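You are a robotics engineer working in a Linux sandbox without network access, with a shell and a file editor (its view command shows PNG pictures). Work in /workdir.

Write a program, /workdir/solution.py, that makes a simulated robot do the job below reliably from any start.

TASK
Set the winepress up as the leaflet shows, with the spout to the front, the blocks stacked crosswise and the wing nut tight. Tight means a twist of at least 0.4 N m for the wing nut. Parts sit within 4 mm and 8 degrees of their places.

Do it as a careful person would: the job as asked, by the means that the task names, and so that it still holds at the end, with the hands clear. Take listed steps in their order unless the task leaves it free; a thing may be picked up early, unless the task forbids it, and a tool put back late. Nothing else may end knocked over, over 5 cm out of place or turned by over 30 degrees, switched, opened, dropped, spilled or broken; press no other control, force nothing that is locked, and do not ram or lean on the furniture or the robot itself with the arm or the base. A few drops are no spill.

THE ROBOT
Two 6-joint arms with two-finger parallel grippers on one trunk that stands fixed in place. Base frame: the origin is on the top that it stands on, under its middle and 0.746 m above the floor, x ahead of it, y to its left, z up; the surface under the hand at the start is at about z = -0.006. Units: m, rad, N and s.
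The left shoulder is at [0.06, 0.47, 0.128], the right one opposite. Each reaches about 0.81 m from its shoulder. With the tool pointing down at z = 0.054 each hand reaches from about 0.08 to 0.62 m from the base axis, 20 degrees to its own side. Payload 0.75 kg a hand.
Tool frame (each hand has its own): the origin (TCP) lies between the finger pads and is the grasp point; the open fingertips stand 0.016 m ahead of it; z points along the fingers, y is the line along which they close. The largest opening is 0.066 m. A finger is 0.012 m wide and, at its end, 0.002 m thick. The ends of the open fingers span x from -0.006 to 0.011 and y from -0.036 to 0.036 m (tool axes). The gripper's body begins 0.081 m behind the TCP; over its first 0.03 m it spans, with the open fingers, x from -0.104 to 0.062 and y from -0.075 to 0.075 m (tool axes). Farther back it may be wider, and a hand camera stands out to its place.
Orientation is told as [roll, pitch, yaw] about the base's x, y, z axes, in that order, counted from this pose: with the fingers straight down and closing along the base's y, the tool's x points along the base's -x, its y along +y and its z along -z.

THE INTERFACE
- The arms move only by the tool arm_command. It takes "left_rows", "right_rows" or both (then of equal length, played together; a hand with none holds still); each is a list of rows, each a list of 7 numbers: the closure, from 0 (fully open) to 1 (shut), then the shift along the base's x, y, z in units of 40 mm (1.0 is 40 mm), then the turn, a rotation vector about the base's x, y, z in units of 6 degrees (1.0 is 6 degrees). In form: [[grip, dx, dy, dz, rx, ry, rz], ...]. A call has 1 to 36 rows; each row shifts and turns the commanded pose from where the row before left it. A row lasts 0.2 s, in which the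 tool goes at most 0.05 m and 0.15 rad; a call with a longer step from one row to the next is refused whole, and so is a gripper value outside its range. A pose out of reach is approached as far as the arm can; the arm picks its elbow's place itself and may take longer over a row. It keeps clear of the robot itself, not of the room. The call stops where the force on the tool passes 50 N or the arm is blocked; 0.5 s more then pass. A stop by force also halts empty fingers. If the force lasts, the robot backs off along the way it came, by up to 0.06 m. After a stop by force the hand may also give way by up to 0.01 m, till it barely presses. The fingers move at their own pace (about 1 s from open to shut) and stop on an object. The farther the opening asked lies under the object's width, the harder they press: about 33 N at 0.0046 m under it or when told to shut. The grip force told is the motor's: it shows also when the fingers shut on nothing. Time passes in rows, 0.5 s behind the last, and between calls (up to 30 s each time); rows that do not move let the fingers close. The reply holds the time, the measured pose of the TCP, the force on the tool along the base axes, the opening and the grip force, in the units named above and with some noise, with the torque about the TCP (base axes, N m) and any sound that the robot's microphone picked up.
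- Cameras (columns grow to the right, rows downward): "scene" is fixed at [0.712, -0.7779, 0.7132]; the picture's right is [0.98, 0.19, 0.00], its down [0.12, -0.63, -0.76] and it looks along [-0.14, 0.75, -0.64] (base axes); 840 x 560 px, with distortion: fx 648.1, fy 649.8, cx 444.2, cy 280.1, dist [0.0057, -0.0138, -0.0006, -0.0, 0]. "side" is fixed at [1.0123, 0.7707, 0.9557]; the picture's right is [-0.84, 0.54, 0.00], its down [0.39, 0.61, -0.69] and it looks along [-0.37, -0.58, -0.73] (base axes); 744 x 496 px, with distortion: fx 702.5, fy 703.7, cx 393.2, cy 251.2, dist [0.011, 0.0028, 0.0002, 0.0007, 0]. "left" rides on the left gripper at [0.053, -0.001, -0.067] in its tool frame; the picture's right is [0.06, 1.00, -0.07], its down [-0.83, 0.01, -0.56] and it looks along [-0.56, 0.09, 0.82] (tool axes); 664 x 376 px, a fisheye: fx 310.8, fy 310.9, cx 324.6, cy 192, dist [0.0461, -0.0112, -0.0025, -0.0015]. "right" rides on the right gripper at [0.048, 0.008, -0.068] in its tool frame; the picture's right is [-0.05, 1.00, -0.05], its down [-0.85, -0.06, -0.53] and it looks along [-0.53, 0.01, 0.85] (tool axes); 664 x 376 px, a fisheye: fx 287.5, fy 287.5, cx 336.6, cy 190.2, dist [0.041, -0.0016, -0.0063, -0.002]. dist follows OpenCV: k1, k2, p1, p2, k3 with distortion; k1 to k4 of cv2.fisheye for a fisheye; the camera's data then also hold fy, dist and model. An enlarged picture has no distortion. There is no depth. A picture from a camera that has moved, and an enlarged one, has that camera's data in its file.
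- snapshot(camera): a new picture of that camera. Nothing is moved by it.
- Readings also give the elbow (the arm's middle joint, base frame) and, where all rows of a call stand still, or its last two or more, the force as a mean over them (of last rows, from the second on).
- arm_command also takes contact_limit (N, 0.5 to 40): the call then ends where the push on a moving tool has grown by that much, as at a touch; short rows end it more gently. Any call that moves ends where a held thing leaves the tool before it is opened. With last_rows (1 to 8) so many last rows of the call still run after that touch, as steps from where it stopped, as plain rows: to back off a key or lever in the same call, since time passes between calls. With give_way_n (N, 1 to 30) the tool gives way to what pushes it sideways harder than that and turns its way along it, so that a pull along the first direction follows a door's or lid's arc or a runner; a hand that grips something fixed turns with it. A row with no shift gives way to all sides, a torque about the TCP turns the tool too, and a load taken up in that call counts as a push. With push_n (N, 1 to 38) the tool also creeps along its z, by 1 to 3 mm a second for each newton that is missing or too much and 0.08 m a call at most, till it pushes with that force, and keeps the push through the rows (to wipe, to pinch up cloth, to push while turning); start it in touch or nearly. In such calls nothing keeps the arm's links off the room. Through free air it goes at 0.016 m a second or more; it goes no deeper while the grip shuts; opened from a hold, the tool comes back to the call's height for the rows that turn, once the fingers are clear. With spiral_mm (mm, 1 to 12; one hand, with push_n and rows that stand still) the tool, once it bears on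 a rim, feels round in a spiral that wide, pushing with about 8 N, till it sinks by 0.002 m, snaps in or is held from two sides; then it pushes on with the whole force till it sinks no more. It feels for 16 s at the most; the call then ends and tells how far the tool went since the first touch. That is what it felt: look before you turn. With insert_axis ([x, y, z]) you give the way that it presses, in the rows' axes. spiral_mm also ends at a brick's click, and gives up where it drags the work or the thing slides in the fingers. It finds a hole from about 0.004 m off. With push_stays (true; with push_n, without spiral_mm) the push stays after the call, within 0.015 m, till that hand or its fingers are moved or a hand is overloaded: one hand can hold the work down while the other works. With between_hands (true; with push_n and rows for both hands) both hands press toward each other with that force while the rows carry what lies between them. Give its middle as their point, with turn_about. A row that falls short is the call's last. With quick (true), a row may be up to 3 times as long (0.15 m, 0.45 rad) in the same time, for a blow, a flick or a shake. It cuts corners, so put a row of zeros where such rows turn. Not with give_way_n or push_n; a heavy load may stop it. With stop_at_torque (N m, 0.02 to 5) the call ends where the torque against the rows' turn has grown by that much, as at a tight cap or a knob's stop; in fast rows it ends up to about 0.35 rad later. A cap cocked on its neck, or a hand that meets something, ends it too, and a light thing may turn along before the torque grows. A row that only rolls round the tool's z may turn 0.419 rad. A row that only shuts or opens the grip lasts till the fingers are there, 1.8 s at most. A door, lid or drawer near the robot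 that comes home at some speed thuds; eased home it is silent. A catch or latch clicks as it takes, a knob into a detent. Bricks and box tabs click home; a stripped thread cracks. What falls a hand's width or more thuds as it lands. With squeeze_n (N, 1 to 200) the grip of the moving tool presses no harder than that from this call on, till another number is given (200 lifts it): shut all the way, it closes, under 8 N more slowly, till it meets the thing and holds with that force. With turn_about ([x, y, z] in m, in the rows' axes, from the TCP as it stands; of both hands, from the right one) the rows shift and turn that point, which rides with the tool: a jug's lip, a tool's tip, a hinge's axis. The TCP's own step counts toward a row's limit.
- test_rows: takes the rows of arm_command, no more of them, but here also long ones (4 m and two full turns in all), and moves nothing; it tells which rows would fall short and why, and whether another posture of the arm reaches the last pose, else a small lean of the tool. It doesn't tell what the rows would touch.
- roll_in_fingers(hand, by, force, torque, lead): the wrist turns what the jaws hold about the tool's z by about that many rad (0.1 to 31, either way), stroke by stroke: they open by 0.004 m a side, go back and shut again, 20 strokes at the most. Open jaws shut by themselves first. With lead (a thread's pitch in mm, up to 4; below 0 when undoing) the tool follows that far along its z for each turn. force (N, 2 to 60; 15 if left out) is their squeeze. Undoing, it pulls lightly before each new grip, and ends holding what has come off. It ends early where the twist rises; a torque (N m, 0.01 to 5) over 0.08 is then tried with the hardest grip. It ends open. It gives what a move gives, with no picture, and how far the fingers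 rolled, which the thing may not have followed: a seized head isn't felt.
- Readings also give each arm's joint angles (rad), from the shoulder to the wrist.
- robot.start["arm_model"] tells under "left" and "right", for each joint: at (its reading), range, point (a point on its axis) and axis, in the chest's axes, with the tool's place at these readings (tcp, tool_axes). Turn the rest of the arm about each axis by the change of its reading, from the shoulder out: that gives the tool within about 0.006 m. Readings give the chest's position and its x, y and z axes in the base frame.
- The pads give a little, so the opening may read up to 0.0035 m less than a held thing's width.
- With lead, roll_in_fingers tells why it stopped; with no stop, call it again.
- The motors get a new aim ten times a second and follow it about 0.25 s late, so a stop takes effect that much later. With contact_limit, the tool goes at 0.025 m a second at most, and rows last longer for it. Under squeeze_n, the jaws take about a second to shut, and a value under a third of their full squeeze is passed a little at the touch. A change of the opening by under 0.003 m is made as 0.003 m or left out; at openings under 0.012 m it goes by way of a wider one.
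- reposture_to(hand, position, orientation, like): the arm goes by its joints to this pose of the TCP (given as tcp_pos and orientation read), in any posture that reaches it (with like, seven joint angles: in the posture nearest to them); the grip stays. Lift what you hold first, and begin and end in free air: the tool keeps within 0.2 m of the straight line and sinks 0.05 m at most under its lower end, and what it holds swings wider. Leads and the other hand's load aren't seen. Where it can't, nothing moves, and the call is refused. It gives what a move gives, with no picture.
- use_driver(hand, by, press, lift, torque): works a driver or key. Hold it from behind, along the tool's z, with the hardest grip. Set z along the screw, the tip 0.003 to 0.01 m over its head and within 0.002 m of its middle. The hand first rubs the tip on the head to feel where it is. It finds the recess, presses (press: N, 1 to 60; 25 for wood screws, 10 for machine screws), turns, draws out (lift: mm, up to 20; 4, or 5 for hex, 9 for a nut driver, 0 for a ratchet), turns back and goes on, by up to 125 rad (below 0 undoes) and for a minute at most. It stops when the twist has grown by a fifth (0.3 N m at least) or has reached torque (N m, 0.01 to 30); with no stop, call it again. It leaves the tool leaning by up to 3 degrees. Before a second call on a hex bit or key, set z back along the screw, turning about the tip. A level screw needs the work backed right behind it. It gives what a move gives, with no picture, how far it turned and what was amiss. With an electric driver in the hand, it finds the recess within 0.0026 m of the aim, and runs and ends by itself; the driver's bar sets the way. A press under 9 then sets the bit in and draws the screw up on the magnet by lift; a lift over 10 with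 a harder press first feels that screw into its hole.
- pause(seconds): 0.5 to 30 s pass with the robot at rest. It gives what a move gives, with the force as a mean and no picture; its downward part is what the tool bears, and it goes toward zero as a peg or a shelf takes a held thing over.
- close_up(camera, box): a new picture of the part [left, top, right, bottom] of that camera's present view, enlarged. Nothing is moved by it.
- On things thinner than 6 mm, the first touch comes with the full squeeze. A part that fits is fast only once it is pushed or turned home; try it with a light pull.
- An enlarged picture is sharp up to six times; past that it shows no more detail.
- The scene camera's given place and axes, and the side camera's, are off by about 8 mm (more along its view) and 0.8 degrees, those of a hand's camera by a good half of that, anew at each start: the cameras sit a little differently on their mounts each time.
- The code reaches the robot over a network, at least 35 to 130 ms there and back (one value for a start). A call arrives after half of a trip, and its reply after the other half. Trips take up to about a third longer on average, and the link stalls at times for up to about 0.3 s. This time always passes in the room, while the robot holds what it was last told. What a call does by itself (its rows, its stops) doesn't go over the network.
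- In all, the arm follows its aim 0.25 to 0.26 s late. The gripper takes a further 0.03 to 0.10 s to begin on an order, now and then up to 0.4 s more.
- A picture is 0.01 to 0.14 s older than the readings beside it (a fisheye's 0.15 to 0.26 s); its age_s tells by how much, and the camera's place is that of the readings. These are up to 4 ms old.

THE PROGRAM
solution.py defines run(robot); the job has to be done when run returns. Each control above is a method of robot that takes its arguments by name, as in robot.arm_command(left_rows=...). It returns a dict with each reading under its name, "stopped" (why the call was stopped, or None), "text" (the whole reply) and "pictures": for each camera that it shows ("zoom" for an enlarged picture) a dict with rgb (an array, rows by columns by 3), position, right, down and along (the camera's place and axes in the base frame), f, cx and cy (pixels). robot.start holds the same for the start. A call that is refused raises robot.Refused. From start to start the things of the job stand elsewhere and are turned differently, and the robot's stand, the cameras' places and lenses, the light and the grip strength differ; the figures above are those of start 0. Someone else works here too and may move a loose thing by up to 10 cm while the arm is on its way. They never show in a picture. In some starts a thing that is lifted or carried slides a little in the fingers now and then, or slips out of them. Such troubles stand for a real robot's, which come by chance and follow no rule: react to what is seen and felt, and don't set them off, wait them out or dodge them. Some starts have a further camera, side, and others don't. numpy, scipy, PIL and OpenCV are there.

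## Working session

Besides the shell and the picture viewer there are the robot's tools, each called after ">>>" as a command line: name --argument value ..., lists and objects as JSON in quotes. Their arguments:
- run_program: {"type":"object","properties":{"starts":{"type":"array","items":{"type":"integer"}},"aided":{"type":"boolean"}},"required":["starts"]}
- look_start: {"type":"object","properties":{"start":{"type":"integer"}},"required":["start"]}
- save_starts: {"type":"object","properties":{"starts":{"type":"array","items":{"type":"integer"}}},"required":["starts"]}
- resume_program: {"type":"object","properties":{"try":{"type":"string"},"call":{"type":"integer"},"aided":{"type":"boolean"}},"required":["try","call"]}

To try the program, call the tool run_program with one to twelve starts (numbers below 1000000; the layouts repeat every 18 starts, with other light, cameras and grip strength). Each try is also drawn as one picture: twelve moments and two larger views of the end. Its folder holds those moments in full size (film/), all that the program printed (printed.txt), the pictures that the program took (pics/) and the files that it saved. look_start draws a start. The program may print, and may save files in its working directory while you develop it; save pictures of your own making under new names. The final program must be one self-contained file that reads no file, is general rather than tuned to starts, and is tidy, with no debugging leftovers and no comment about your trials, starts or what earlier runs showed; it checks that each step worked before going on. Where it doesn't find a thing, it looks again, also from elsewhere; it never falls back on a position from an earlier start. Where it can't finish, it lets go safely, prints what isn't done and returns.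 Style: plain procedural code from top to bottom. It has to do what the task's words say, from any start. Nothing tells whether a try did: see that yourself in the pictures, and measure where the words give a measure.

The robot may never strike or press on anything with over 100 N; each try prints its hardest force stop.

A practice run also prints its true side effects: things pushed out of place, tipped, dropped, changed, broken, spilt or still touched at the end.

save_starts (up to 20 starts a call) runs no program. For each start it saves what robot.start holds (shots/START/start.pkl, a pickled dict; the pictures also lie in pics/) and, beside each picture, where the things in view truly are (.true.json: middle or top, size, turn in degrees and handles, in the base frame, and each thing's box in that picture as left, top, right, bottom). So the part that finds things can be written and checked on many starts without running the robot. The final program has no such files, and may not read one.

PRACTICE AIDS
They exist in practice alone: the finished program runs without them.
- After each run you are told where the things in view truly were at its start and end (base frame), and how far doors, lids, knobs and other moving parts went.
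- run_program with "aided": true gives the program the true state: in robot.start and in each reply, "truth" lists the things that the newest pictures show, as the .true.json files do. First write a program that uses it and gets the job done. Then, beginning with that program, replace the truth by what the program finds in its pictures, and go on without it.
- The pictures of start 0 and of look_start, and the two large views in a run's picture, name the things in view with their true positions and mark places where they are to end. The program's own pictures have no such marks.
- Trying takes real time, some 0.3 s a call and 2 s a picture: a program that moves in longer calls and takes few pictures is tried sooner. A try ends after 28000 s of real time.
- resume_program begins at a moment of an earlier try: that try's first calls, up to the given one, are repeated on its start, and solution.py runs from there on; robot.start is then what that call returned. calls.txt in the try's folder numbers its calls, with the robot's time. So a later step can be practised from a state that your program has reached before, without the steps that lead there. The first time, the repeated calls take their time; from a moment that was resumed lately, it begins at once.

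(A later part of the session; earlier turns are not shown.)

```bash
cd /workdir && cat src/e_motion.py src/f_plan.py
```

```text
# ---------------------------------------------------------------- moving an arm

STIFFNESS = np.array([200, 137, 310, 80, 130, 40])
TORQUE_NOISE = np.array([0.8, 0.8, 0.5, 0.1, 0.1, 0.1])
PAD = np.array([0.003, 0, 0.009])
FULL_OPENING = 0.066


def send(hand, steps):
    """Plays rows of shifts and turns with the present closure."""
    rows = [[state["closure"][hand], *map(float, step / np.repeat([0.04, 6 * DEG], 3))] for step in steps]
    for first in range(0, len(rows), 36):
        note(state["robot"].arm_command(**{f"{hand}_rows": rows[first:first + 36]}))
        if state["reply"]["stopped"]:
            raise Trouble(f"the {hand} arm stopped: {state['reply']['stopped']}")


def open_to(hand, opening):
    closure = float(np.clip(1 - opening / FULL_OPENING, 0, 1))
    if abs(closure - state["closure"][hand]) > 0.02:
        state["closure"][hand] = closure
        send(hand, np.zeros((3, 6)))


def weight(hand):
    """Force and torque about the TCP from what the hand holds."""
    name = held(hand)
    if name is None:
        return np.zeros(6)
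    force = -9.81 * state["mass"][kind(name)] * Z
    return np.r_[force, np.cross(place(name)[:3, 3] - tool(hand)[:3, 3], force)]


def torque_bounds(hand, joints):
    """The motor torques at which the joints begin to turn backward and forward."""
    pose, lifting = links(hand, joints)[2], -jacobian(hand, joints).T @ weight(hand)
    reach = norm((apply(pose, -HAND_LENGTH * Z) - SHOULDER[hand])[:2])
    middle = np.array([0, 0.34 - 2.7 * reach, -0.2, 0, 0, 0]) + lifting
    width = np.array([0.45, 0.45 + 5.3 * reach, 1.7, 0.1, 0.35, 0.08]) + 0.2 * np.abs(lifting)
    return np.array([middle - width, middle + width])


def motor_torques(hand):
    """What the motors spend now. The robot tells the part that goes into friction as a force at the wrist."""
    force = np.array(state["reply"].get(f"{hand}_mean force", reading(hand, "ft_force")))
    torque = reading(hand, "torque") - np.cross(HAND_LENGTH * read_pose(hand)[:3, 2], force - weight(hand)[:3])
    return -jacobian(hand, read_joints(hand)).T @ np.r_[force, torque]


def check_reach(hand, within):
    if not np.all(within):
        raise Trouble(f"out of the {hand} arm's reach")


def drive(hand, path):
    """Follows joint angles, a row each. The aim leads every joint by what it takes to overcome its friction."""
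    check_reach(hand, np.isfinite(path))
    last, torque = read_joints(hand), motor_torques(hand)
    surprise = torque - (state["aim"].get(hand, last) - last) * STIFFNESS
    lead, senses = torque - 0.65 * np.clip(surprise, -TORQUE_NOISE, TORQUE_NOISE), np.zeros(6)
    aims = [last + lead / STIFFNESS]
    for joints in path:
        backward, forward = torque_bounds(hand, joints)
        moving = np.abs(joints - last) > 0.0012
        senses = np.where(moving, np.sign(joints - last), senses)
        lead = np.select([senses < 0, senses > 0], [backward, forward], np.clip(lead, backward, forward))
        if len(aims) == 1:
            aims.append(last + lead / STIFFNESS)
        last, aim = np.where(moving, joints, last), joints + lead / STIFFNESS
        step = difference(*links(hand, np.array([aim, aims[-1]]))[2])
        aims += list(np.linspace(aims[-1], aim, int(max(norm(step[:3]) / 0.046, norm(step[3:]) / 0.14)) + 2)[1:])
    state["aim"][hand] = aims[-1]
    poses = links(hand, np.array(aims + aims[-1:] * 2))[2]
    send(hand, [difference(b, a) for a, b in zip(poses, poses[1:])])


def weigh(hand):
    """Learns the mass of a part from the torque with which the shoulder has just lifted it."""
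    what, lever = kind(held(hand)), norm((place(held(hand))[:3, 3] - SHOULDER[hand])[:2])
    more = (torque_bounds(hand, read_joints(hand))[0] - motor_torques(hand))[1] / (11.8 * lever)
    state["mass"][what] = np.clip(state["mass"][what] + more / (1 + (0.2 / MASS[what]) ** 2), 0.5 * MASS[what], 1.4 * MASS[what])


def glide(hand, pose, stride=0.012):
    """Goes to a pose so that the tool, or the part that it holds, moves in a straight line."""
    pivot = state["belief"].get(held(hand), frame())
    step = difference(pose @ pivot, tool(hand) @ pivot)
    count = int(max(norm(step[:3]) / stride, norm(step[3:]) / (5 * stride))) + 1
    path = joints_for(hand, nudged(tool(hand) @ pivot, step * np.arange(1, count + 1)[:, None] / count) @ inverse(pivot))
    within = np.isfinite(strain(path, spare=0))
    check_reach(hand, within[within.argmax():].all() and np.abs(np.diff([read_joints(hand), *path], axis=0)).max() < 0.7)
    drive(hand, path)


def settle(hand, pose, level=0.0009, height=0.0015):
    """Glides to a pose and corrects until the readings are within these bounds of it. Tells whether they are."""
    for _ in range(5):
        miss = difference(pose, tool(hand))
        if norm(miss[:2]) < level and abs(miss[2]) < height and norm(miss[3:]) < 0.012:
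            return True
        glide(hand, pose)
    return False


# ---------------------------------------------------------------- keeping clear

LOWEST = np.array([-2.5, -1.2, 0.8, -2.9, 0.12, -2.95])
HIGHEST = np.array([2.5, 1.19, 2.8, 2.9, 1.97, 2.95])
BERTH = 0.03
TIP_POINTS = SHAPES["finger+"]["points"][SHAPES["finger+"]["sharp"]]


def strain(joints, spare=1.0):
    """A cost that grows toward the joints' limits, the stretched elbow and the straight wrist, and is infinite at them."""
    room = np.minimum(joints - LOWEST, HIGHEST - joints) - spare * np.array([0.1, 0.03, 0.13, 0.15, 0.12, 0.15])
    cost = (np.maximum(1 - room / [0.3, 0.15, 0.25, 0.8, 0.25, 0.5], 0) ** 2) @ [1, 1, 2, 1, 1, 1]
    return np.where((room > 0).all(-1), cost, np.inf)


def skin(name):
    return SHAPES[kind(name)]["skin"] * factors(name)


def middle_of(name):
    return apply(place(name), skin(name).mean(0))


def obstacles(*without):
    return cKDTree(np.vstack([-Z] + [apply(place(name), skin(name)) for name in known(THINGS[1:]) if name not in without]))


def over_board(points, border=0.0):
    return (np.abs(apply(inverse(place("board")), points)[..., :2]) < factors("board")[:2] * BOARD_SIZE / 2 - border).all(-1)


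def clearance(points, tree, horizon):
    ground = place("board")[2, 3] - 0.0115 * ~over_board(points, -0.005) if known(["board"]) else 0.02
    return np.minimum(tree.query(points, distance_upper_bound=horizon)[0], points[..., 2] - ground)


def room(hand, joints, opening, tree, horizon, load=np.zeros((0, 3))):
    """For each posture, how far the points of the fingertips and the load, and the arm's balls, are from other things."""
    centres, radii = body(hand, joints, opening)
    tips = TIP_POINTS + Y * opening / 2
    balls = np.zeros(centres.shape[:2])
    for group in (radii < 0.02, radii >= 0.02):
        balls[:, group] = clearance(centres[:, group], tree, 1.45 * radii[group].max() + horizon) - radii[group]
    return clearance(apply(tool(hand, joints), np.concatenate([tips, tips * [1, -1, 1], load])), tree, horizon), balls, radii


def crowding(hand, joints, opening, tree):
    """For each posture a cost that is 0 with room to spare and passes 1 about where the arm touches something."""
    tips, balls, radii = room(hand, joints, opening, tree, 0.004)
    return 0.5 * (np.maximum(1 - tips / 0.004, 0) ** 2).sum(1) + 2 * (np.maximum(1 - balls / (0.45 * radii), 0) ** 2).sum(1)


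def least_room(hand, joints, opening, tree):
    name = held(hand)
    load = apply(state["belief"][name], skin(name)[:400]) if name else np.zeros((0, 3))
    return np.hstack(room(hand, joints, opening, tree, BERTH, load)[:2]).min(1, initial=BERTH)


def arms_apart(hand, joints, other_joints):
    """The least distance between one arm in any of these postures and the other arm."""
    (mine, my_radii), (its, its_radii) = body(hand, joints, FULL_OPENING), body(other(hand), other_joints, FULL_OPENING)
    return np.nanmin(norm(mine[:, :, None] - its) - my_radii[:, None] - its_radii, initial=1.0)


def lifted(hand, pose, height, reach=0.555):
    """The pose raised, and drawn toward the shoulder as far as it takes to keep the wrist within reach."""
    wrist = apply(raised(pose, height), -HAND_LENGTH * Z) - SHOULDER[hand]
    excess = max(norm(wrist[:2]) - np.sqrt(max(reach ** 2 - wrist[2] ** 2, 0.02)), 0) if height else 0
    return frame(-excess * unit(wrist * [1, 1, 0])) @ raised(pose, height)


def eased(hand, pose):
    """The pose tilted outward by a few degrees if that keeps the elbow from stretching."""
    angles = np.arange(0, 11, 2) * DEG
    poses = nudged(pose, angles[:, None] * np.r_[0, 0, 0, unit(np.cross(pose[:3, 3] - SHOULDER[hand], Z))])
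    return poses[(strain(joints_for(hand, poses), 0.2) + 25 * angles).argmin()]


def route(hand, corners, stride):
    """Joint angles through these corners, in steps that move the tool by about a stride."""
    check_reach(hand, np.isfinite(corners))
    path = []
    for start, end in zip(corners, corners[1:]):
        poses = links(hand, np.linspace(start, end, 6))[2]
        steps = np.array([difference(b, a) for a, b in zip(poses, poses[1:])])
        count = int(np.ceil(max(norm(steps[:, :3]).sum(), norm(steps[:, 3:]).sum() / 4, np.abs(end - start).max() / 5) / stride - 0.05))
        path += list(np.linspace(start, end, count + 1)[1:])
    return np.array(path or [corners[-1]])


def exits(hand, joints, tree):
    """Ways out from a posture as lists of postures: upward by some heights, also after a step into the roomiest direction."""
    pose, firsts, ways = tool(hand, joints), [[joints]], []
    for step in ((0.035, 0.035), (0.05, 0.01), (0.085, 0.01)):
        steps = swept(step, np.arange(12) * np.pi / 6 + heading(pose))
        paths = [joints_for(hand, frame(steps * part) @ pose) for part in (0.25, 0.5, 0.75, 1)]
        usable = np.isfinite(strain(np.array(paths), spare=0)).all(0)
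        if usable.any():
            free = sum(np.sqrt(np.maximum(least_room(hand, path[usable], reading(hand, "finger_gap"), tree), 0)) for path in paths)
            firsts.append([joints, paths[-1][usable][(free - 0.003 * strain(paths[-1][usable], spare=0)).argmax()]])
    for first in firsts:
        ups = [joints_for(hand, lifted(hand, tool(hand, first[-1]), height)) for height in (0.04, 0.1, 0.16, 0.22, 0.28)]
        ways += [first] + [first + [up] for up in ups if np.isfinite(strain(up, spare=0))]
    return ways


def travel(hand, pose):
    """Goes to a pose by a short way that keeps the arm and its load clear."""
    start, end, tree = read_joints(hand), joints_for(hand, pose), obstacles(held(hand))
    check_reach(hand, np.isfinite(strain(end, spare=0)))
    ends = np.array([start, end])
    free_at_ends = least_room(hand, ends, reading(hand, "finger_gap"), tree)

    def length(way):
        return norm(np.diff(tool(hand, np.array(way))[:, :3, 3], axis=0)).sum()

    def risk(way):
        path = route(hand, way, 0.012)
        from_ends = norm(tool(hand, path)[:, None, :3, 3] - tool(hand, ends)[:, :3, 3])
        wanted = (free_at_ends + from_ends / 3).min(1, initial=BERTH)
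        free = least_room(hand, path, reading(hand, "finger_gap"), tree)
        blocked = (free < np.minimum(wanted - 0.006, 0.004)).any() or arms_apart(hand, path[2::3], read_joints(other(hand))) < 0.025
        return np.inf if blocked else (np.maximum(wanted - free, 0) ** 3).sum() / 0.02 ** 3

    outs, ins = [[(risk(way), way) for way in exits(hand, joints, tree)] for joints in ends]
    ways = [(a + b + length(out + back[::-1]), out, back) for a, out in outs for b, back in ins]
    best = (np.inf, None)
    for least, out, back in sorted(ways, key=lambda way: way[0]):
        if least < best[0]:
            best = min(best, (least + risk([out[-1], back[-1]]), out + back[::-1]), key=lambda way: way[0])
    if best[1] is None:
        raise Trouble(f"no free way for the {hand} arm")
    drive(hand, route(hand, best[1], 0.018 if held(hand) else 0.028))


# ---------------------------------------------------------------- choosing grips

WIDTHS = {"pan": [0.003], "basket": [0.004], "moon": [0.014], "block": [0.02], "plate": [0.0282], "nut": [0.03, 0.0093], "stand": [0.0116]}
SEAT = {"pan": 0.034, "basket": 0.038, "moon": 0.095, "lower": 0.125, "upper": 0.145, "plate": 0.165, "nut": 0.1975}
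TILTS = np.array([-30, -15, 0, 15, 27, 37, 45, 52, 61]) * DEG
MEETING_POINT = np.array([0.35, 0, 0.26])


def pinches(what):
    """Where a kind of thing can be pinched: (x, y, z) in mm, the azimuth along the pinched faces in degrees, and a cost."""
    around = range(0, 360, 15)
    if what == "pan":
        return [(*swept((75.5, 15.5), np.array([a * DEG]))[0], a + side, 0) for a in around if abs(a - 270) > 20 for side in (90, -90)]
    if what == "basket":
        return [(*swept((51.4, 68), np.array([a * DEG]))[0], a + side, 0) for a in around if 20 < a % 180 < 160 for side in (90, -90)]
    if what == "moon":
        return [(25, y, 21.5, a, (y / 35) ** 2) for y in (-22, -11, 0, 11, 22) for a in (90, -90)]
    if what == "block":
        return [(x, 0, 11.5, a, (x / 50) ** 2) for x in (-32, -22, -11, 0, 11, 22, 32) for a in (0, 180)]
    if what in ("plate", "stand"):
        return [(0, 0, 18 if what == "plate" else 50, a, 0) for a in around]
    hub = [(0, 0, 13, a + side, (a / 35) ** 2) for a in (-30, -15, 0, 15, 30) for side in (0, 180)]
    return hub + [(x, 0, 25, a, 1.5) for x in (-35, 35) for a in (0, 180)]


def grips(name, lean=0.0):
    """All grips as tool poses in the thing's axes, leaning sideways by so much, and their costs."""
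    table = np.array(pinches(kind(name)))
    pinch = frame(table[:, :3] * scale() / 1000) @ about(Z, table[:, 3] * DEG) @ about(X, lean)
    poses = pinch[:, None] @ pointing(0, TILTS) @ frame(-PAD)
    return poses.reshape(-1, 4, 4), (table[:, 4:] + ((TILTS - 0.4) / 1.0) ** 2).ravel()


def opening_for(name):
    return max(WIDTHS[kind(name)]) * scale() + 0.012


def holding(hand, pose):
    """The tool's pose that gives the held part this pose."""
    return pose @ inverse(state["belief"][held(hand)])


def hover_height(name, goal):
    """How far over its place, given in the stand's axes, a part is lined up."""
    if kind(name) == "moon":
        return 0.027
    return SPINDLE_TOP * scale() - goal[2, 3] + 0.007 if norm(goal[:2, 3]) < 0.008 else 0.012


def backed_off(pose):
    """From where a hand looks at its grip before it takes it, and where it goes after letting go."""
    return raised(pose, 0.025) @ frame(Z * -0.045)


def overload(joints, mass):
    """A cost that grows as lifting this mass takes the shoulder to the end of its strength."""
    upper, fore, pose = links("left", joints)
    elbow, wrist, tcp = [norm((at - upper)[..., :2, 3]) for at in (fore, fore @ frame(X * FOREARM), pose)]
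    return np.fmax((7 * elbow + 15 * wrist + (4 + 11.8 * mass) * tcp - 15) / 0.4, 0) ** 2


def strains(poses, rise, mass, spare):
    """The strain for each hand at tool poses and on the way up from them."""
    ways, result = (poses, backed_off(poses), *[raised(poses, height) for height in np.arange(rise, 0, -0.07)]), []
    for hand in HANDS:
        joints = [joints_for(hand, way) for way in ways]
        result.append(strain(np.array(joints), spare * (1 + mass)).max(0) + overload(joints[0], mass))
    return np.stack(result, -2)


def on_own_side(poses, spare):
    """For each hand, whether at these tool poses it leaves the other side of the meeting point free."""
    result = []
    for hand, side in zip(HANDS, (1, -1)):
        centres, radii = body(hand, joints_for(hand, poses), 0.04)
        result.append(np.minimum((side * centres[..., 1] - radii).min(-1), side * (poses @ frame(PAD))[..., 1, 3]) > 0.017 * spare)
    return np.stack(result, -2)


def grip_crowding(name, pose, hand, tools, rise, tree):
    """The crowding of tool poses by the other things, on the way up too, and by the gripped thing at its pose."""
    joints = joints_for(hand, tools)
    ways = [joints, joints_for(hand, backed_off(tools))] + [joints_for(hand, raised(tools, height)) for height in np.arange(rise, 0, -0.05)]
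    by_others = np.max([crowding(hand, way, opening_for(name), tree) for way in ways], 0)
    total = by_others + 0.5 * crowding(hand, joints, opening_for(name), cKDTree(apply(pose, skin(name))))
    return total + np.clip(total - 1, 0, 3)


def level_poses(name, spots):
    """Upright poses of a part over each of these spots, turned every way."""
    return (frame(spots)[:, None] @ about(Z, np.arange(0, 360, 30) * DEG) @ frame(-skin(name).mean(0) * [1, 1, 0])).reshape(-1, 4, 4)


def free_poses(name, tree):
    """Poses on the board at which a part can be put down to be gripped anew."""
    grid = np.array([(x, y, 0) for x in np.linspace(-0.33, 0.33, 13) for y in (-0.11, -0.04, 0.04, 0.11)])
    spots = np.vstack([apply(place("board"), grid), [*middle_of(name)[:2], place("board")[2, 3]]])
    poses = level_poses(name, spots[over_board(spots, 0.04) & (tree.query(spots + 0.01 * Z)[0] > 0.03)])
    return poses[np.isinf(tree.query(apply(poses, skin(name)[:150]), distance_upper_bound=0.015)[0]).all(1)]


def likeness(poses, pose):
    return np.exp(-(((poses - pose) / [0.4, 0.4, 0.4, 0.03]) ** 2).sum((-1, -2)))


def cheapest_way(costs, starts, arrived, aloft):
    """The (pose, hand, grip) of each taking and leaving on the cheapest way, and the cost of going on from each taking."""
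    onward = np.where(arrived[:, None], 0, np.full(costs.shape[:2], np.inf))
    for _ in range(3):
        leaving = (costs + (costs + onward[..., None]).min(0)).min(2)
        leaving = np.where(aloft[:, None], leaving[:, ::-1], leaving.min(1, keepdims=True))
        onward[~starts & ~arrived] = leaving[~starts & ~arrived]
    ahead = costs + onward[..., None]
    total, stops = costs + ahead.min(0), []
    at = total[starts].min((1, 2)).argmin()
    while total[at].min() < 25 and not arrived[at]:
        hand = 1 - stops[-1][1] if stops and aloft[at] else total[at].min(1).argmin()
        grip = total[at, hand].argmin()
        stops += [(at, hand, grip), (ahead[:, hand, grip].argmin(), hand, grip)]
        at = stops[-1][0]
    return stops, total


def plan(name, goals, regrips):
    """The first leg of the cheapest way to bring a part to one of its goals, which are given in the stand's axes.

    Gives the cost, the hand, the grip, the pose to bring the part to, and the goal if that pose is one. With regrips,
    it may be put down or passed to the other hand. Crowding is dear to work out, so it is added along the best way only.
    """
    holder, tree, (level, grip_costs) = carrier(name), obstacles(name), grips(name)
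    leans = np.array([0, -10, 10, -20, 20] if kind(name) in ("moon", "block") and not holder else [0]) * DEG
    groups = [[place(name)] * len(leans), [place("stand") @ goal for goal in goals]]
    groups += [level_poses(name, [MEETING_POINT]), free_poses(name, tree)] if regrips else []
    poses, group = np.concatenate(groups), np.repeat(range(len(groups)), [len(members) for members in groups])
    starts, arrived, aloft = group == 0, group == 1, (group == 2) | (group == 0) & bool(holder)
    tools, spare = poses[:, None] @ level, np.ones((len(level), 1))
    tools[starts] = [place(name) @ grips(name, lean)[0] for lean in leans]
    if holder:
        tools[:, 0], grip_costs[0], spare[0] = holding(holder, poses), 0, 0.4
    rise, mass = max(hover_height(name, goals[0]), 0.025), state["mass"][kind(name)]
    costs = strains(tools, 0, mass, spare)
    costs[arrived] = strains(tools[arrived], rise, mass, spare)
    costs[aloft] += np.where(on_own_side(tools[aloft], spare[:, 0]), 0, np.inf)
    costs[starts] += (leans[:, None, None] / 0.25) ** 2
    costs += np.choose(group, [0, 0, 0.8, 1.3 + 1.5 * norm(poses[:, :2, 3] - poses[0, :2, 3])])[:, None, None] + grip_costs / 2
    for hand, pose, grip in state["tried"]:
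        costs[:, HANDS.index(hand)] += 1.5 * likeness(poses, pose)[:, None] * likeness(tools, pose @ grip)
    checked = np.zeros(costs.shape, bool)
    if holder:
        kept = 0, HANDS.index(holder), 0
        costs[kept[:2] if norm(middle_of(name) - skin(name).mean(0) * Z - MEETING_POINT) < 0.02 else 0] = np.inf
        costs[kept], checked[kept] = 0, True
    while True:
        stops, total = cheapest_way(costs, starts, arrived, aloft)
        if not stops:
            return np.inf, None, None, None, None
        if all(checked[stop] for stop in stops):
            (at, hand, grip), to = stops[0], stops[1][0]
            return total[stops[0]], HANDS[hand], inverse(poses[at]) @ tools[at, grip], poses[to], goals[to - len(leans)] if arrived[to] else None
        for at, hand, grip in [stop for stop in stops if not checked[stop]]:
            likely = np.argsort(np.where(checked[at, hand], np.inf, total[at, hand]))[:12]
            batch = np.unique([grip, *likely[np.isfinite(total[at, hand, likely]) & ~checked[at, hand, likely]]])
            costs[at, hand, batch] += grip_crowding(name, poses[at], HANDS[hand], tools[at, batch], rise if arrived[at] else 0.025, tree)
            checked[at, hand, batch] = True


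def best_plan(name, goals):
    direct = plan(name, goals, False)
    return direct if direct[0] < 2.6 else plan(name, goals, True)


def places(step):
    """The places that the leaflet shows for a step, in the stand's axes: for each one, the poses that are alike."""
    def poses(x, y, *turns):
        return [frame(np.array([x, y, SEAT[step]]) * scale()) @ about(Z, degrees * DEG) for degrees in turns]
    if step == "pan":
        return [poses(0, 0, 0)]
    if step == "basket":
        return [poses(0, 0, 0, 180)]
    if step == "moon":
        return [poses(0, 0, 0), poses(0, 0, 180)]
    if step == "lower":
        return [poses(0, 0.022, 0, 180), poses(0, -0.022, 0, 180)]
    if step == "upper":
        return [poses(0.022, 0, 90, 270), poses(-0.022, 0, 90, 270)]
    return [poses(0, 0, *range(0, 360, 15))]
```

```bash
cd /workdir && cat src/g_skills.py
```

```text
# ---------------------------------------------------------------- watching

JUMP = np.array([0.007] * 3 + [0.1] * 3)
FAR_JUMP = np.array([0.04] * 3 + [0.2] * 3)
FLAT = np.array([1, 1, 0, 0, 0, 1])
POOR_MATCH = 0.22


def learn(view):
    """Fits the fingers with what they hold and the things that lie about. Gives how well each one matches.

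    The stand answers for all that is on it.
    """
    groups, matches = [fingers(hand) + known([held(hand)]) for hand in sorted(HANDS, key=lambda hand: hand != view["camera"])], {}
    groups.insert(int(view["camera"] in HANDS), [name for name in known(THINGS[2:]) if not carrier(name)])
    for group in filter(None, groups):
        matches.update(fit(view, group))
    if matches.keys() & stack():
        matches["stand"] = max(matches.get(name, 0) for name in stack())
    state["matches"].update(matches)
    return matches


def views_of(name, hand, *further, radius=0.12):
    """The whole view of a hand's camera, and enlarged views of a thing from further cameras."""
    return [picture(hand), *filter(None, [picture(camera, middle_of(name), radius) for camera in further])]


def jumped(name, views, jump):
    """Where a thing is if it has jumped, as from a slip or a push, and matches clearly better there. The stand takes its load along."""
    names, calm, scores = stack() if name == "stand" else [name], saved(), []
    shown = sorted(((visible_edges(view, names)[2].sum(), view) for view in views), key=lambda pair: -pair[0])
    for spread in (0 * jump, jump * (FLAT if name == "stand" else 1)):
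        loosen(names, spread, middle_of(name))
        matches = [np.mean(list(fit(view, names).values()) or 0) for _, view in shown]
        scores.append(np.average([*matches, 0], weights=[*(weight for weight, _ in shown), 10]))
        found = {part: state["belief"][part] for part in names}
        state.update(calm)
    return found if scores[1] > max(scores[0] + 0.06, GOOD_MATCH) else {}


def follow(suspects, views, jump=JUMP):
    """Learns from pictures in which these things may have jumped. Gives the best match of each one that should show."""
    before, matches = saved(), [learn(view) for view in views]
    jumps = list(filter(None, [jumped(name, views, jump) for name in suspects]))
    if jumps:
        state.update(before)
        for found in jumps:
            state["belief"].update(found)
            loosen(list(found), JUMP / 3 * (FLAT if "stand" in found else 1))
        matches = [learn(view) for view in views]
    return {name: max(match.get(name, 0) for match in matches) for name in set().union(*matches)}


def sees(name, hand, *further, jump=JUMP):
    """Whether any of these cameras shows a thing about where it is believed."""
    return follow([name], views_of(name, hand, *further, radius=0.1 + 3 * jump[0]), jump).get(name, 0) >= GOOD_MATCH


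def check_turn(name, views):
    """Sets the belief right if a round thing is turned otherwise than it says."""
    pose = best_turned(name, place(name), views)
    if norm(difference(pose, place(name))) > 0.01:
        state["belief"][name] = pose
        loosen([name], [0.001, 0.001, 0, 0, 0, 0.1])
        follow([name], views)


def forget(names):
    for name in names:
        del state["belief"][name], state["matches"][name]
    raise Trouble(f"the {kind(names[0])} is not where it was")


def check_places(hand):
    """Looks again at whatever matched poorly of late. A part that is gone is forgotten, and the press is sought nearby."""
    for name in known(THINGS[2:]):
        doubted = state["matches"].get(name, 1) < POOR_MATCH and not carrier(name) and name not in state["seats"]
        if doubted and not sees(name, hand, "scene"):
            if name == "stand":
                sees(name, other(hand), "scene", hand, jump=FAR_JUMP)
                raise Trouble("the stand is not where it was")
            forget([name])


def find_again(name, hand):
    """Makes sure from nearby that a thing and its neighbours still are where they were."""
    loosen([name], 0.001 * SLID)
    if not sees(name, hand):
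        state["matches"][name] = 0
    check_places(hand)


def stand_by(hand, busy_poses, swing=0.0):
    """Parks a hand where its camera watches the stand, out of the way of these poses of the other hand."""
    centre, busy = place("stand")[:3, 3], joints_for(other(hand), np.array(busy_poses))
    azimuth = bearing(hand, centre) - swing * np.sign(SHOULDER[hand][1])
    for distance, tilt in ((0.22, 32), (0.28, 35), (0.34, 35), (0.40, 20)):
        pose = frame(centre + 0.29 * Z) @ about(Z, azimuth) @ frame(-distance * X) @ pointing(0, tilt * DEG)
        if np.isfinite(strain(joints_for(hand, pose), 0)) and arms_apart(other(hand), busy, joints_for(hand, pose)) > 0.07:
            break
    open_to(hand, FULL_OPENING)
    if norm(difference(pose, tool(hand))) > 0.04:
        travel(hand, pose)
        learn(picture(hand))


# ---------------------------------------------------------------- handling a part

def holds(hand, name):
    gap = reading(hand, "finger_gap")
    return gap > 0.0008 and any(abs(gap + 0.0015 - width * scale()) < 0.004 for width in WIDTHS[kind(name)])


def check_hold(hand, *cameras):
    """Makes sure that the part is still in the fingers, and looks how it sits there."""
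    name = held(hand)
    if not holds(hand, name):
        raise Trouble(f"the {kind(name)} has slipped out of the fingers")
    loosen([name], [0.0007] * 3 + [0.02] * 3, apply(tool(hand), PAD))
    if not sees(name, hand, *cameras):
        loosen([name], [0.003] * 3 + [0.1] * 3, apply(tool(hand), PAD))
        if not sees(name, hand, other(hand), "scene"):
            raise Trouble(f"the {kind(name)} does not show in the fingers")


def grasp(name, hand, grip):
    """Looks at a thing from nearby and shuts the fingers on it."""
    start = backed_off(place(name) @ grip)
    roomy = least_room(hand, joints_for(hand, start)[None], FULL_OPENING, obstacles())[0] > 0.012
    open_to(hand, FULL_OPENING if roomy else opening_for(name))
    travel(hand, start)
    find_again(name, hand)
    open_to(hand, opening_for(name))
    settle(hand, raised(place(name) @ grip, 0.016) @ frame(-0.01 * Z), 0.002, 0.004)
    settle(hand, place(name) @ grip, 0.0015)
    open_to(hand, 0)
    if not holds(hand, name):
        raise Trouble(f"the fingers did not close on the {kind(name)}")


def back_off(hand):
    """Draws the fingers away, as far as the arm's reach allows."""
    poses = nudged(tool(hand), np.array([[1], [0.7], [0.4]]) * difference(backed_off(tool(hand)), tool(hand)))
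    glide(hand, poses[np.isfinite(strain(joints_for(hand, poses), spare=0)).argmax()])


def release(hand, name):
    """Takes the strain off the arm, opens the fingers just enough and draws them away."""
    drive(hand, [read_joints(hand)])
    open_to(hand, opening_for(name))
    back_off(hand)


def pick(name, hand, grip):
    """Takes a part with this grip, from where it lies or from the other hand."""
    giver = carrier(name)
    grasp(name, hand, grip)
    hand_over(name, hand)
    loosen([name], [0.0015] * 3 + [0.03, 0.03, 0.08], apply(tool(hand), PAD))
    if giver:
        release(giver, name)
    else:
        glide(hand, raised(tool(hand), 0.025), 0.006)
        weigh(hand)
    check_hold(hand)


def let_go(hand):
    name = held(hand)
    hand_over(name, None)
    release(hand, name)
    loosen([name], [0.0015] * 3 + [0.04] * 3)


def carry(hand, pose):
    """Brings the held part to a pose. One that is on the spindle is drawn straight off it first."""
    rise = hover_height(held(hand), inverse(place("stand")) @ place(held(hand)))
    if norm(difference(place(held(hand)), place("stand"))[:2]) < 0.008 and rise > 0:
        glide(hand, raised(tool(hand), rise), 0.006)
    travel(hand, holding(hand, pose))


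def put_down(hand, pose):
    name = held(hand)
    carry(hand, raised(pose, 0.02))
    check_hold(hand, "scene")
    settle(hand, holding(hand, raised(pose, 0.006)), 0.003, 0.002)
    glide(hand, holding(hand, raised(pose, -0.001)), 0.003)
    let_go(hand)
    rest_on(name, "board", 0)
    sees(name, hand, "scene")


def hold_out(hand, pose):
    carry(hand, pose)
    settle(hand, holding(hand, pose), 0.004, 0.006)
    check_hold(hand, other(hand))


def on_stand(goal, height=0.0):
    """A goal in the base frame."""
    return raised(place("stand") @ goal, height)


def line_up(hand, goal, height):
    """Brings the held part over its goal, looking and correcting in turn."""
    for _ in range(4):
        settle(hand, holding(hand, on_stand(goal, height)))
        check_hold(hand, other(hand), "scene")
        check_places(other(hand))
        miss = difference(on_stand(goal, height), place(held(hand)))
        if norm(miss[:2]) < 0.0013 and norm(miss[3:]) < 0.03:
            return


def sinks(hand, goal, height):
    """Lowers the held part to a height over its goal, circling a little if it catches. Tells whether it got there."""
    name, target = held(hand), holding(hand, on_stand(goal, height))
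    glide(hand, target, 0.005)
    for radius in (0.002, 0.0035, None):
        if place(name)[2, 3] < on_stand(goal, height)[2, 3] + 0.005:
            check_hold(hand, other(hand))
            return True
        if radius:
            drive(hand, joints_for(hand, frame([*swept((radius, 0), np.linspace(0, 2 * np.pi, 9)), 0 * Z]) @ target))
    return False


def put_on(hand, goal):
    """Sets the held part on the press. One that is over its place already is not lifted any higher."""
    name = held(hand)
    hover, offset = hover_height(name, goal), difference(place(name), on_stand(goal))
    if norm(offset[:2]) < 0.008 and offset[2] < hover - 0.007:
        hover = max(offset[2], 0.024)
    else:
        beside = {"moon": frame(0.012 * X), "block": frame(0.008 * unit(-inverse(goal)[:3, 3] * Y))}.get(kind(name), frame())
        travel(hand, eased(hand, holding(hand, on_stand(goal @ beside, hover + 0.018))))
    loosen(stack(), 0.0007 * SLID)
    check_hold(hand, other(hand), "scene")
    check_places(other(hand))
    if kind(name) == "moon":
        stages = [(goal @ frame(-0.001 * X), hover), (goal @ frame(-0.0007 * X), 0.01), (goal, 0.002)]
    elif kind(name) == "block":
        stages = [(goal, 0.008), (goal, 0.002)]
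    else:
        stages = [(goal, hover)] + [(goal, height) for height in np.linspace(hover - 0.02, 0.003, int(hover / 0.045) + 1)]
    for _ in range(3):
        line_up(hand, *stages[0])
        if all(sinks(hand, *stage) for stage in stages[1:]):
            break
        glide(hand, holding(hand, on_stand(*stages[0])), 0.006)
    else:
        raise Trouble(f"the {kind(name)} does not go down to its place")
    if kind(name) != "nut":
        settle(hand, holding(hand, on_stand(*stages[-1])), 0.0011, 0.003)
    glide(hand, holding(hand, on_stand(goal, -0.001)), 0.003)
    for names in [stack()] + [[below] for below in stack()[1:]]:
        loosen(names, 0.0005 * SLID)
    let_go(hand)
    state["placed"].append(name)


def sits(name, goal, distance, angle):
    """Whether a part is believed to be within this distance and angle of its goal."""
    centre = frame(skin(name).mean(0))
    miss = difference(place(name) @ centre, on_stand(goal) @ centre)
    leaning = np.arccos(min(place(name)[:3, 2] @ place("stand")[:3, 2], 1))
    return norm(miss[:3]) < distance and (leaning if kind(name) in ("plate", "nut") else norm(miss[3:])) < angle


def sits_well(name, goal):
    """Whether a part has room to spare within its bounds. Less is asked of one that the spindle centres or that was set anew."""
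    distance = 0.0019 + 0.0004 * state["placed"].count(name) if name in LOOSE_FITS else 0.0035
    return sits(name, goal, min(distance, 0.0035), 5 * DEG)


def vacant(step):
    """The places of a step that are not taken yet."""
    seats = [seat for seated, seat in state["seats"].values() if seated == step]
    return [slot for slot in places(step) if not any(norm(difference(goal, seat)) < 0.015 for goal in slot for seat in seats)]


def from_spindle(name):
    return norm((middle_of(name) - place("stand")[:3, 3])[:2])


def move_on(name, goals):
    """Takes a part one leg further toward one of these goals. Gives the hand, and the goal once the part is there."""
    cost, hand, grip, pose, goal = best_plan(name, goals)
    if cost > 4 and name == "nut" and not carrier(name) and from_spindle(name) > 0.07 and points_nut():
        return hand, None
    if hand is None:
        raise Trouble(f"no grip on the {kind(name)} leads to its place")
    state["tried"].append((hand, pose if held(hand) else place(name), grip))
    if not held(other(hand)):
        stand_by(other(hand), [raised(end @ grip, height) for end in (place(name), pose) for height in (0, 0.1, 0.2)])
    if held(hand) != name:
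        pick(name, hand, grip)
        return hand, None
    if goal is not None and norm(goal[:2, 3]) < 0.07:
        put_on(hand, goal)
    elif pose[2, 3] > 0.1:
        hold_out(hand, pose)
    else:
        put_down(hand, pose)
    return hand, goal


def aside(name, centre):
    """Free poses on the board that are well away from this point."""
    poses = free_poses(name, obstacles(name))
    poses = poses[norm(poses[:, :3, 3] - centre) > 0.18]
    if len(poses) == 0:
        raise Trouble(f"there is no free spot for the {kind(name)}")
    return poses


def move_aside(name, centre):
    if all(move_on(name, inverse(place("stand")) @ aside(name, centre))[1] is None for _ in range(6)):
        raise Trouble(f"the {kind(name)} does not get to a free spot")


def review(name, hand, step, goal):
    """Looks how a part has come to sit, and whether those beside and under it have stayed in their places."""
    near = [part for part, (seated, _) in state["seats"].items() if part in LOOSE_FITS and SEAT[step] - SEAT[seated] < 0.035]
    views = views_of(name, hand, other(hand), "scene")
    matches = follow([name, *near], views)
    if name in ("pan", "basket"):
        check_turn(name, views)
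    if matches.get(name, 0) >= GOOD_MATCH and sits_well(name, goal):
        state["seats"][name], state["tried"] = (step, goal), []
    gone = [part for part in near if part in BLOCKS and matches.get(part, 1) < POOR_MATCH]
    for part in near:
        seated, seat = state["seats"][part]
        if part in gone or not (sits_well(part, seat) if seated == step else sits(part, seat, 0.0035, 7 * DEG)):
            del state["seats"][part]
    lowest = min([SEAT[open_step] for open_step in SEAT if vacant(open_step)], default=np.inf)
    state["seats"] = {part: seat for part, seat in state["seats"].items() if SEAT[seat[0]] <= lowest}
    if gone:
        forget(gone)


def advance(step):
    """Does the next leg of a step. What is in a hand or lies loose on the press comes first, then what lies nearest to it."""
    what, names = "block" if step in ("lower", "upper") else step, [name for name in known(PARTS) if name not in stack()]
    begun = [name for name in names if carrier(name) or from_spindle(name) < 0.07]
    begun.sort(key=lambda name: (not carrier(name), -middle_of(name)[2]))
    name = next(iter(begun + sorted((name for name in names if kind(name) == what), key=from_spindle)), None)
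    if name is None:
        raise Trouble(f"no {what} is to be found")
    goals = [goal for slot in vacant(step) for goal in slot if kind(name) == what and not overlaps(name, on_stand(goal), begun)]
    if not goals:
        return move_aside(name, place("stand")[:3, 3])
    hand, goal = move_on(name, goals)
    if goal is not None:
        review(name, hand, step, goal)


def fill(step):
    """Goes on until the places of this step, and of all before it, are taken."""
    for _ in range(30):
        if vacant(step):
            advance(next(earlier for earlier in SEAT if vacant(earlier)))
```

```bash
cd /workdir && cat src/h_nut.py src/z_run.py
```

```text
# ---------------------------------------------------------------- sliding the stand

def slide_costs(shifts):
    """For each shift of the stand a cost that grows with its length, near other things and near the board's edge."""
    outline, tree = np.vstack([skin("stand")[:300], swept((0.085, 0.05), np.arange(0, 6.3, 0.15))]), obstacles(*stack())
    free = np.min([tree.query(apply(frame(shifts * part) @ place("stand"), outline), distance_upper_bound=0.05)[0].min(1) for part in (0.5, 1)], 0)
    feet = apply(frame(shifts) @ place("stand"), swept((0.095 * scale(), 0), LEGS * DEG))
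    return 0.3 * norm(shifts) + 0.015 * (norm(shifts) > 0.001) + 3 * np.maximum(0.03 - free, 0) + ~over_board(feet, 0.014).all(1)


def shifts_within(length):
    steps = np.arange(-45, 46) * 0.01
    return np.array([(x, y, 0) for x in steps[30:-30] for y in steps if np.hypot(x, y) < length])


def reach_to(hand, shifts):
    return norm((place("stand")[:3, 3] + shifts - SHOULDER[hand])[..., :2])


def sliding(shift, angle=0.0):
    """The easiest way to slide and turn the stand by so much: its cost, the hand, the grip and the stand's poses on the way."""
    way = nudged(place("stand"), np.linspace(0, 1, int(norm(shift) / 0.06) + 2)[:, None] * np.r_[shift, 0, 0, angle])
    (level, costs), tree, found = grips("stand"), obstacles("stand"), [(np.inf, None, None, way)]
    for hand in HANDS:
        tools = way[:, None] @ level
        total = costs + strain(joints_for(hand, np.concatenate([tools, backed_off(tools)]))).max(0) + 12 * abs(angle)
        usable = np.flatnonzero(np.isfinite(total))
        if len(usable):
            total[usable] += grip_crowding("stand", way[0], hand, tools[0, usable], 0, tree)
            found.append((total.min(), hand, level[total.argmin()], way))
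    return min(found, key=lambda choice: choice[0])


def slide_stand(cost, hand, grip, way):
    """Slides the stand over the board with all that is on it, and looks at it every few centimetres."""
    if cost > 12:
        raise Trouble("there is no free grip on the stand")
    stand_by(other(hand), [raised(pose @ grip, height) for pose in way for height in (0, 0.1)])
    grasp("stand", hand, grip)
    for pose in way[1:] @ inverse(way[0]) @ tool(hand):
        before = tool(hand)
        glide(hand, pose, 0.005)
        motion = nudged(before, difference(tool(hand), before) * FLAT) @ inverse(before)
        state["belief"].update({name: motion @ place(name) for name in stack()})
        loosen(stack(), 0.003 * SLID)
        loosen(known(("board", "stand", *PARTS)), 0.002 * FLAT)
        if not sees("stand", hand, "scene"):
            raise Trouble("the stand did not come along")
    release(hand, "stand")
    loosen(stack(), 0.002 * SLID)
    sees("stand", hand, other(hand), "scene")


def shut_in(name, shift):
    """Whether a block would be much harder to take once the stand is shifted and bears the pan and the basket."""
    poses, present = aside(name, place("stand")[:3, 3] + shift), saved()
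    now = best_plan(name, inverse(place("stand")) @ poses)[0]
    state["belief"]["stand"] = frame(shift) @ place("stand")
    for part in known(("pan", "basket")):
        state["belief"][part] = on_stand(places(part)[0][0])
    later = best_plan(name, inverse(place("stand")) @ poses)[0]
    state.update(present)
    return later > now + 2


def slide_between_arms():
    """Slides the stand to where both arms reach over it, the one with the basket best. A block that it would shut in is moved first."""
    shifts = shifts_within(0.125)
    near, far = [reach_to(hand, shifts) for hand in sorted(HANDS, key=lambda hand: norm(SHOULDER[hand] - middle_of("basket")))]
    shift = shifts[(2 * np.maximum(near - 0.58, 0) + np.maximum(far - 0.625, 0) + slide_costs(shifts)).argmin()]
    for name in sorted(known(BLOCKS), key=lambda name: (not carrier(name), from_spindle(name)))[:1]:
        if carrier(name) or shut_in(name, shift):
            move_aside(name, place("stand")[:3, 3] + shift)
    if norm(shift) > 0.001:
        slide_stand(*sliding(shift))


# ---------------------------------------------------------------- the nut

FINGERTIP = np.array([0.003, 0, 0.011])
PITCH = 0.0017 / (2 * np.pi)
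FORK, OVER_WINGS, PLAY = 0.06, 0.06, 27 * DEG
SEATED, TIGHT = 0.2, 0.4


def cranking(stance, angles, height=0.0):
    """Tool poses that put the shut fingertips on the circle of the nut's wings, at these azimuths.

    A stance is the azimuth that the fingers point to, their tilt, and how much more they tilt on the far side.
    """
    azimuth, tilt, more = stance
    tips = place("nut")[:3, 3] + swept((0.035 * scale(), 0.026 * scale() + height), angles)
    return frame(tips) @ pointing(azimuth, tilt + more * np.cos(angles - azimuth)) @ frame(-FINGERTIP)


def points_nut():
    """Pushes the lying nut round until a wing points at the nearer shoulder. Tells whether there was a need and a way."""
    hand = min(HANDS, key=lambda hand: norm(place("nut")[:3, 3] - SHOULDER[hand]))
    far, tree, ways = bearing(hand, place("nut")[:3, 3]), obstacles("nut"), []
    off = wrapped(heading(place("nut")) - far, np.pi)
    for turning in (off, off - np.sign(off) * np.pi):
        angles = far + np.pi + np.sign(turning) * np.linspace(abs(turning) + 42 * DEG, 17 * DEG, int(abs(turning) / (8 * DEG)) + 5)
        for tilt, more in np.array([(25, 0), (33, 0), (41, 0), (48, 0), (46, 6), (50, 6), (53, 6), (56, 7), (59, 7)]) * DEG:
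            joints = joints_for(hand, cranking((far, tilt, more), angles))
            if np.isfinite(strain(joints, 0.5)).all():
                cost = (strain(joints, 0.5) + 3 * crowding(hand, joints, 0, tree)).max() + (tilt + more) / (40 * DEG)
                ways += [(cost + abs(turning), (far, tilt, more), angles)] if cost < 6 else []
    if abs(off) < 25 * DEG or not ways:
        return False
    _, stance, angles = min(ways, key=lambda way: way[0])
    stand_by(other(hand), cranking(stance, angles))
    open_to(hand, FULL_OPENING)
    travel(hand, backed_off(cranking(stance, angles)[0]))
    find_again("nut", hand)
    open_to(hand, 0)
    glide(hand, cranking(stance, angles, 0.028)[0])
    settle(hand, cranking(stance, angles)[0], 0.004, 0.003)
    drive(hand, joints_for(hand, cranking(stance, np.r_[angles[1:], angles[-2:-6:-1]])))
    back_off(hand)
    state["belief"]["nut"] = best_turned("nut", place("nut"), views_of("nut", hand, "scene"))
    loosen(["nut"], [0.005, 0.005, 0, 0, 0, 0.2])
    find_again("nut", hand)
    return True


def over_nut(hand, roll, swing=0.0, back=0.0):
    """The tool astride the nut's hub, as upright as its reach allows.

    It is rolled clockwise about its own axis, swung clockwise about the spindle and drawn back by so much.
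    """
    centre, tilts = place("nut")[:3, 3] + 0.025 * scale() * Z, np.arange(60) * DEG
    poses = frame(centre) @ pointing(bearing(hand, centre) - swing, tilts) @ frame(-back * Z)
    return poses[(strain(joints_for(hand, poses), 0.6) + 100 * tilts).argmin()] @ about(Z, roll) @ frame(-0.002 * X)


def sees_nut(hand, *further):
    """Whether the nut has turned with the fingers. It also learns whether the press has."""
    loosen(["nut"], [0.0002, 0.0002, 0.0002, 0.004, 0.004, 0.1])
    loosen(stack(), [0.001, 0.001, 0, 0.002, 0.002, 0.03])
    return follow(["stand"], views_of("stand", hand, *further, radius=0.2)).get("nut", 0) >= GOOD_MATCH


def wind(hand, seated):
    """Turns the nut through one stroke, with the open fingers against both wings. Gives the torques felt.

    A free nut is spun by the wrist until it seats. For a seated one the whole hand swings round the spindle, so that
    the fingers do not climb the wings. That ends at twice the torque asked or where the whole press turns.
    """
    swing = -25 * DEG * seated
    first = (bearing(hand, place("nut")[:3, 3]) - swing - heading(place("nut")) - 25 * DEG) % np.pi - 120 * DEG
    if seated:
        step, limit, stroke = 5 * DEG, 2 * TIGHT, [(first + PLAY, angle) for angle in np.linspace(swing, -swing, 11)]
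    else:
        step, limit, stroke = 14 * DEG, SEATED, [(angle, 0) for angle in np.arange(first + PLAY, 150 * DEG, 14 * DEG)]
    drive(hand, route(hand, [read_joints(hand), joints_for(hand, over_nut(hand, first, swing, OVER_WINGS))], 0.03))
    settle(hand, over_nut(hand, first, swing, 0.04), 0.003, 0.005)
    settle(hand, over_nut(hand, first, swing), 0.0015)
    before, torques = place("stand"), []
    for roll, swing in stroke:
        glide(hand, over_nut(hand, roll, swing), 0.05)
        state["belief"]["nut"] = nudged(place("nut"), -step * bool(torques) * np.array([0, 0, PITCH, 0, 0, 1]))
        torques.append((motor_torques(hand) - torque_bounds(hand, read_joints(hand))[1])[5])
        astray = norm(difference(tool(hand), over_nut(hand, roll, swing))[:3]) > 0.009 or seated and not sees_nut(hand, "scene")
        if astray or torques[-1] > limit or abs(difference(place("stand"), before)[5]) > 7 * DEG:
            break
    glide(hand, over_nut(hand, roll - PLAY, swing))
    glide(hand, over_nut(hand, roll - PLAY, swing, OVER_WINGS))
    if not sees_nut(hand, other(hand), "scene"):
        raise Trouble("the nut has not turned with the fingers")
    return torques


def tighten():
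    """Winds the nut down to the plate and on. Tells whether it took more than the torque asked before the press turned along."""
    hand, torques = min(HANDS, key=lambda hand: reach_to(hand, 0)), [0.0]
    stand_by(other(hand), [over_nut(hand, 0)])
    open_to(hand, FORK)
    travel(hand, over_nut(hand, 0, 0, OVER_WINGS))
    find_again("stand", hand)
    check_turn("nut", views_of("nut", hand, other(hand), "scene"))
    before = place("stand")
    for _ in range(24):
        torques = wind(hand, torques[-1] > SEATED)
        if np.count_nonzero(np.array(torques) > 1.25 * TIGHT) > 1:
            return difference(place("nut"), place("plate"))[2] < 0.023 * scale() + 0.003
        if abs(difference(place("stand"), before)[5]) > 18 * DEG:
            break
    return False


# ---------------------------------------------------------------- the job

# For each round of looking: how far ahead and how far to its own side each hand goes.
OVERVIEWS = (((0.39, 0.17), (0.39, 0.42)), ((0.42, 0.29), (0.41, 0.54)), ((0.35, 0.1), (0.33, 0.35)))
JOB = {"pan": "the pan", "basket": "the basket", "moon": "the half moons", "lower": "the lower blocks",
       "upper": "the upper blocks", "plate": "the plate", "nut": "the wing nut"}


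def overviews(spots):
    """Pictures of the board from above, taken by the free hands."""
    views = []
    for hand in HANDS:
        for ahead, aside in spots:
            pose = frame((ahead, np.sign(SHOULDER[hand][1]) * aside, 0.28)) @ pointing(0, 4 * DEG)
            if not held(hand) and arms_apart(hand, joints_for(hand, pose)[None], read_joints(other(hand))) > 0.05:
                travel(hand, pose)
                open_to(hand, FULL_OPENING)
                views.append(picture(hand))
    return views


def find_things(near, far):
    """Finds what is missing. The things that show best from far serve to tell where the near pictures were taken."""
    present, first = state["reply"], not known(["stand"])
    for what in ("stand", "basket", "pan", "block") if first else ():
        discover(what, far, 0.55)
    for view in near:
        note(view["reply"])
        learn(view)
    for name in known(PARTS) if first else ():
        del state["belief"][name]
    for what in SEARCHES:
        discover(what, near + far, SURE_MATCH)
    note(present)


def survey():
    """Looks over the table, from other places each round, until all things are found."""
    for spots in OVERVIEWS:
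        if len(known()) == len(THINGS):
            return
        near = overviews(spots)
        far = list(filter(None, [picture("scene", np.array([0.5, aside, 0.02]), 0.22) for aside in (-0.3, 0, 0.3)]))
        find_things(near, far)
        if known(["stand"]) and len(known(THINGS[:2])) < 2:
            views = [picture("scene")] + near
            for hand in HANDS:
                stand_by(hand, [tool(other(hand))])
                views.append(picture(hand))
            present = state["reply"]
            find_board(views[1:] + far)
            find_leaflet(views)
            note(present)
    for name in THINGS[2::-1]:
        if not known([name]):
            raise Trouble(f"the {name} is not to be found")


def find_front():
    """Turns the stand's axes so that the FRONT label lies along -y. Where two gaps have no label, it is in the third."""
    seen = [np.full(3, np.nan)]
    for swing in (0, 15, 30):
        for hand in HANDS:
            stand_by(hand, [tool(other(hand))], swing * DEG)
        views = filter(None, [picture(camera, middle_of("stand"), 0.12) for camera in (*HANDS, "scene")])
        views = [view for view in views if learn(view).get("stand", 0) >= GOOD_MATCH]
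        check_places(HANDS[0])
        check_turn("stand", views)
        seen += [paleness(view) for view in views]
        pale = np.ma.median(np.ma.masked_invalid(seen), 0).filled(1.35)
        if pale.max() - np.median(pale) > 0.12:
            state["belief"]["stand"] = place("stand") @ about(Z, pale.argmax() * 120 * DEG)
            return
    raise Trouble("the stand's front does not show")


def let_fall(name):
    """Supposes that a part which has left the fingers lies on whatever was below it."""
    hand_over(name, None)
    tree = obstacles(name, "stand")
    while clearance(apply(place(name), skin(name)), tree, 0.003).min() > 0.0015:
        state["belief"][name] = raised(place(name), -0.0015)
    loosen([name], JUMP, middle_of(name))


def recover():
    """After a mishap: frees the hands, and finds what is no longer where it was."""
    for hand in HANDS:
        name = held(hand)
        if name and holds(hand, name):
            continue
        if name:
            let_fall(name)
        if state["closure"][hand] == 1:
            open_to(hand, reading(hand, "finger_gap") + 0.012)
        if least_room(hand, read_joints(hand)[None], FULL_OPENING, obstacles())[0] < 0.006:
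            back_off(hand)
        if name and not sees(name, hand, other(hand), "scene"):
            del state["belief"][name]
    survey()


def attempt(step, *arguments):
    """Does a step. After a mishap it puts things in order and tries again, a few times."""
    for count in range(7):
        try:
            if count:
                recover()
            return step(*arguments)
        except (Trouble, state["robot"].Refused) as trouble:
            reason = str(trouble)
            print(f"Mishap: {reason}.")
    raise Trouble(reason)


def withdraw():
    for name in known([held(hand) for hand in HANDS]):
        move_aside(name, place("stand")[:3, 3])
    for hand in HANDS if known(["stand"]) else ():
        stand_by(hand, [tool(other(hand))])


def left_undone(tight):
    """Looks at the press once more. Gives what is not as the leaflet shows."""
    if state["seats"]:
        for name in state["seats"]:
            loosen([name], 0.001 * SLID)
        follow([name for name in stack() if name in LOOSE_FITS], views_of("stand", *HANDS, "scene", radius=0.2))
    state["seats"] = {name: seat for name, seat in state["seats"].items() if name == "nut" or sits(name, seat[1], 0.004, 8 * DEG)}
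    return [f"{what} in place" for step, what in JOB.items() if vacant(step)] + ([] if tight else ["the wing nut tight"])


def run(robot):
    begin(robot)
    for hand in HANDS:
        fit(prepared(state["lenses"][hand], hand), fingers(hand))
    tight = False
    try:
        attempt(survey)
        attempt(slide_between_arms)
        attempt(find_front)
        for step, what in JOB.items():
            attempt(fill, step)
            if vacant(step):
                raise Trouble(f"{what} will not sit right")
        tight = attempt(tighten)
    except Trouble as trouble:
        print(f"Giving up: {trouble}.")
    try:
        attempt(withdraw)
    except Trouble as trouble:
        print(f"The hands are not clear: {trouble}.")
    undone = left_undone(tight)
    print(f"Not done: {', '.join(undone)}." if undone else "The winepress is set up and its wing nut is tight.")
```

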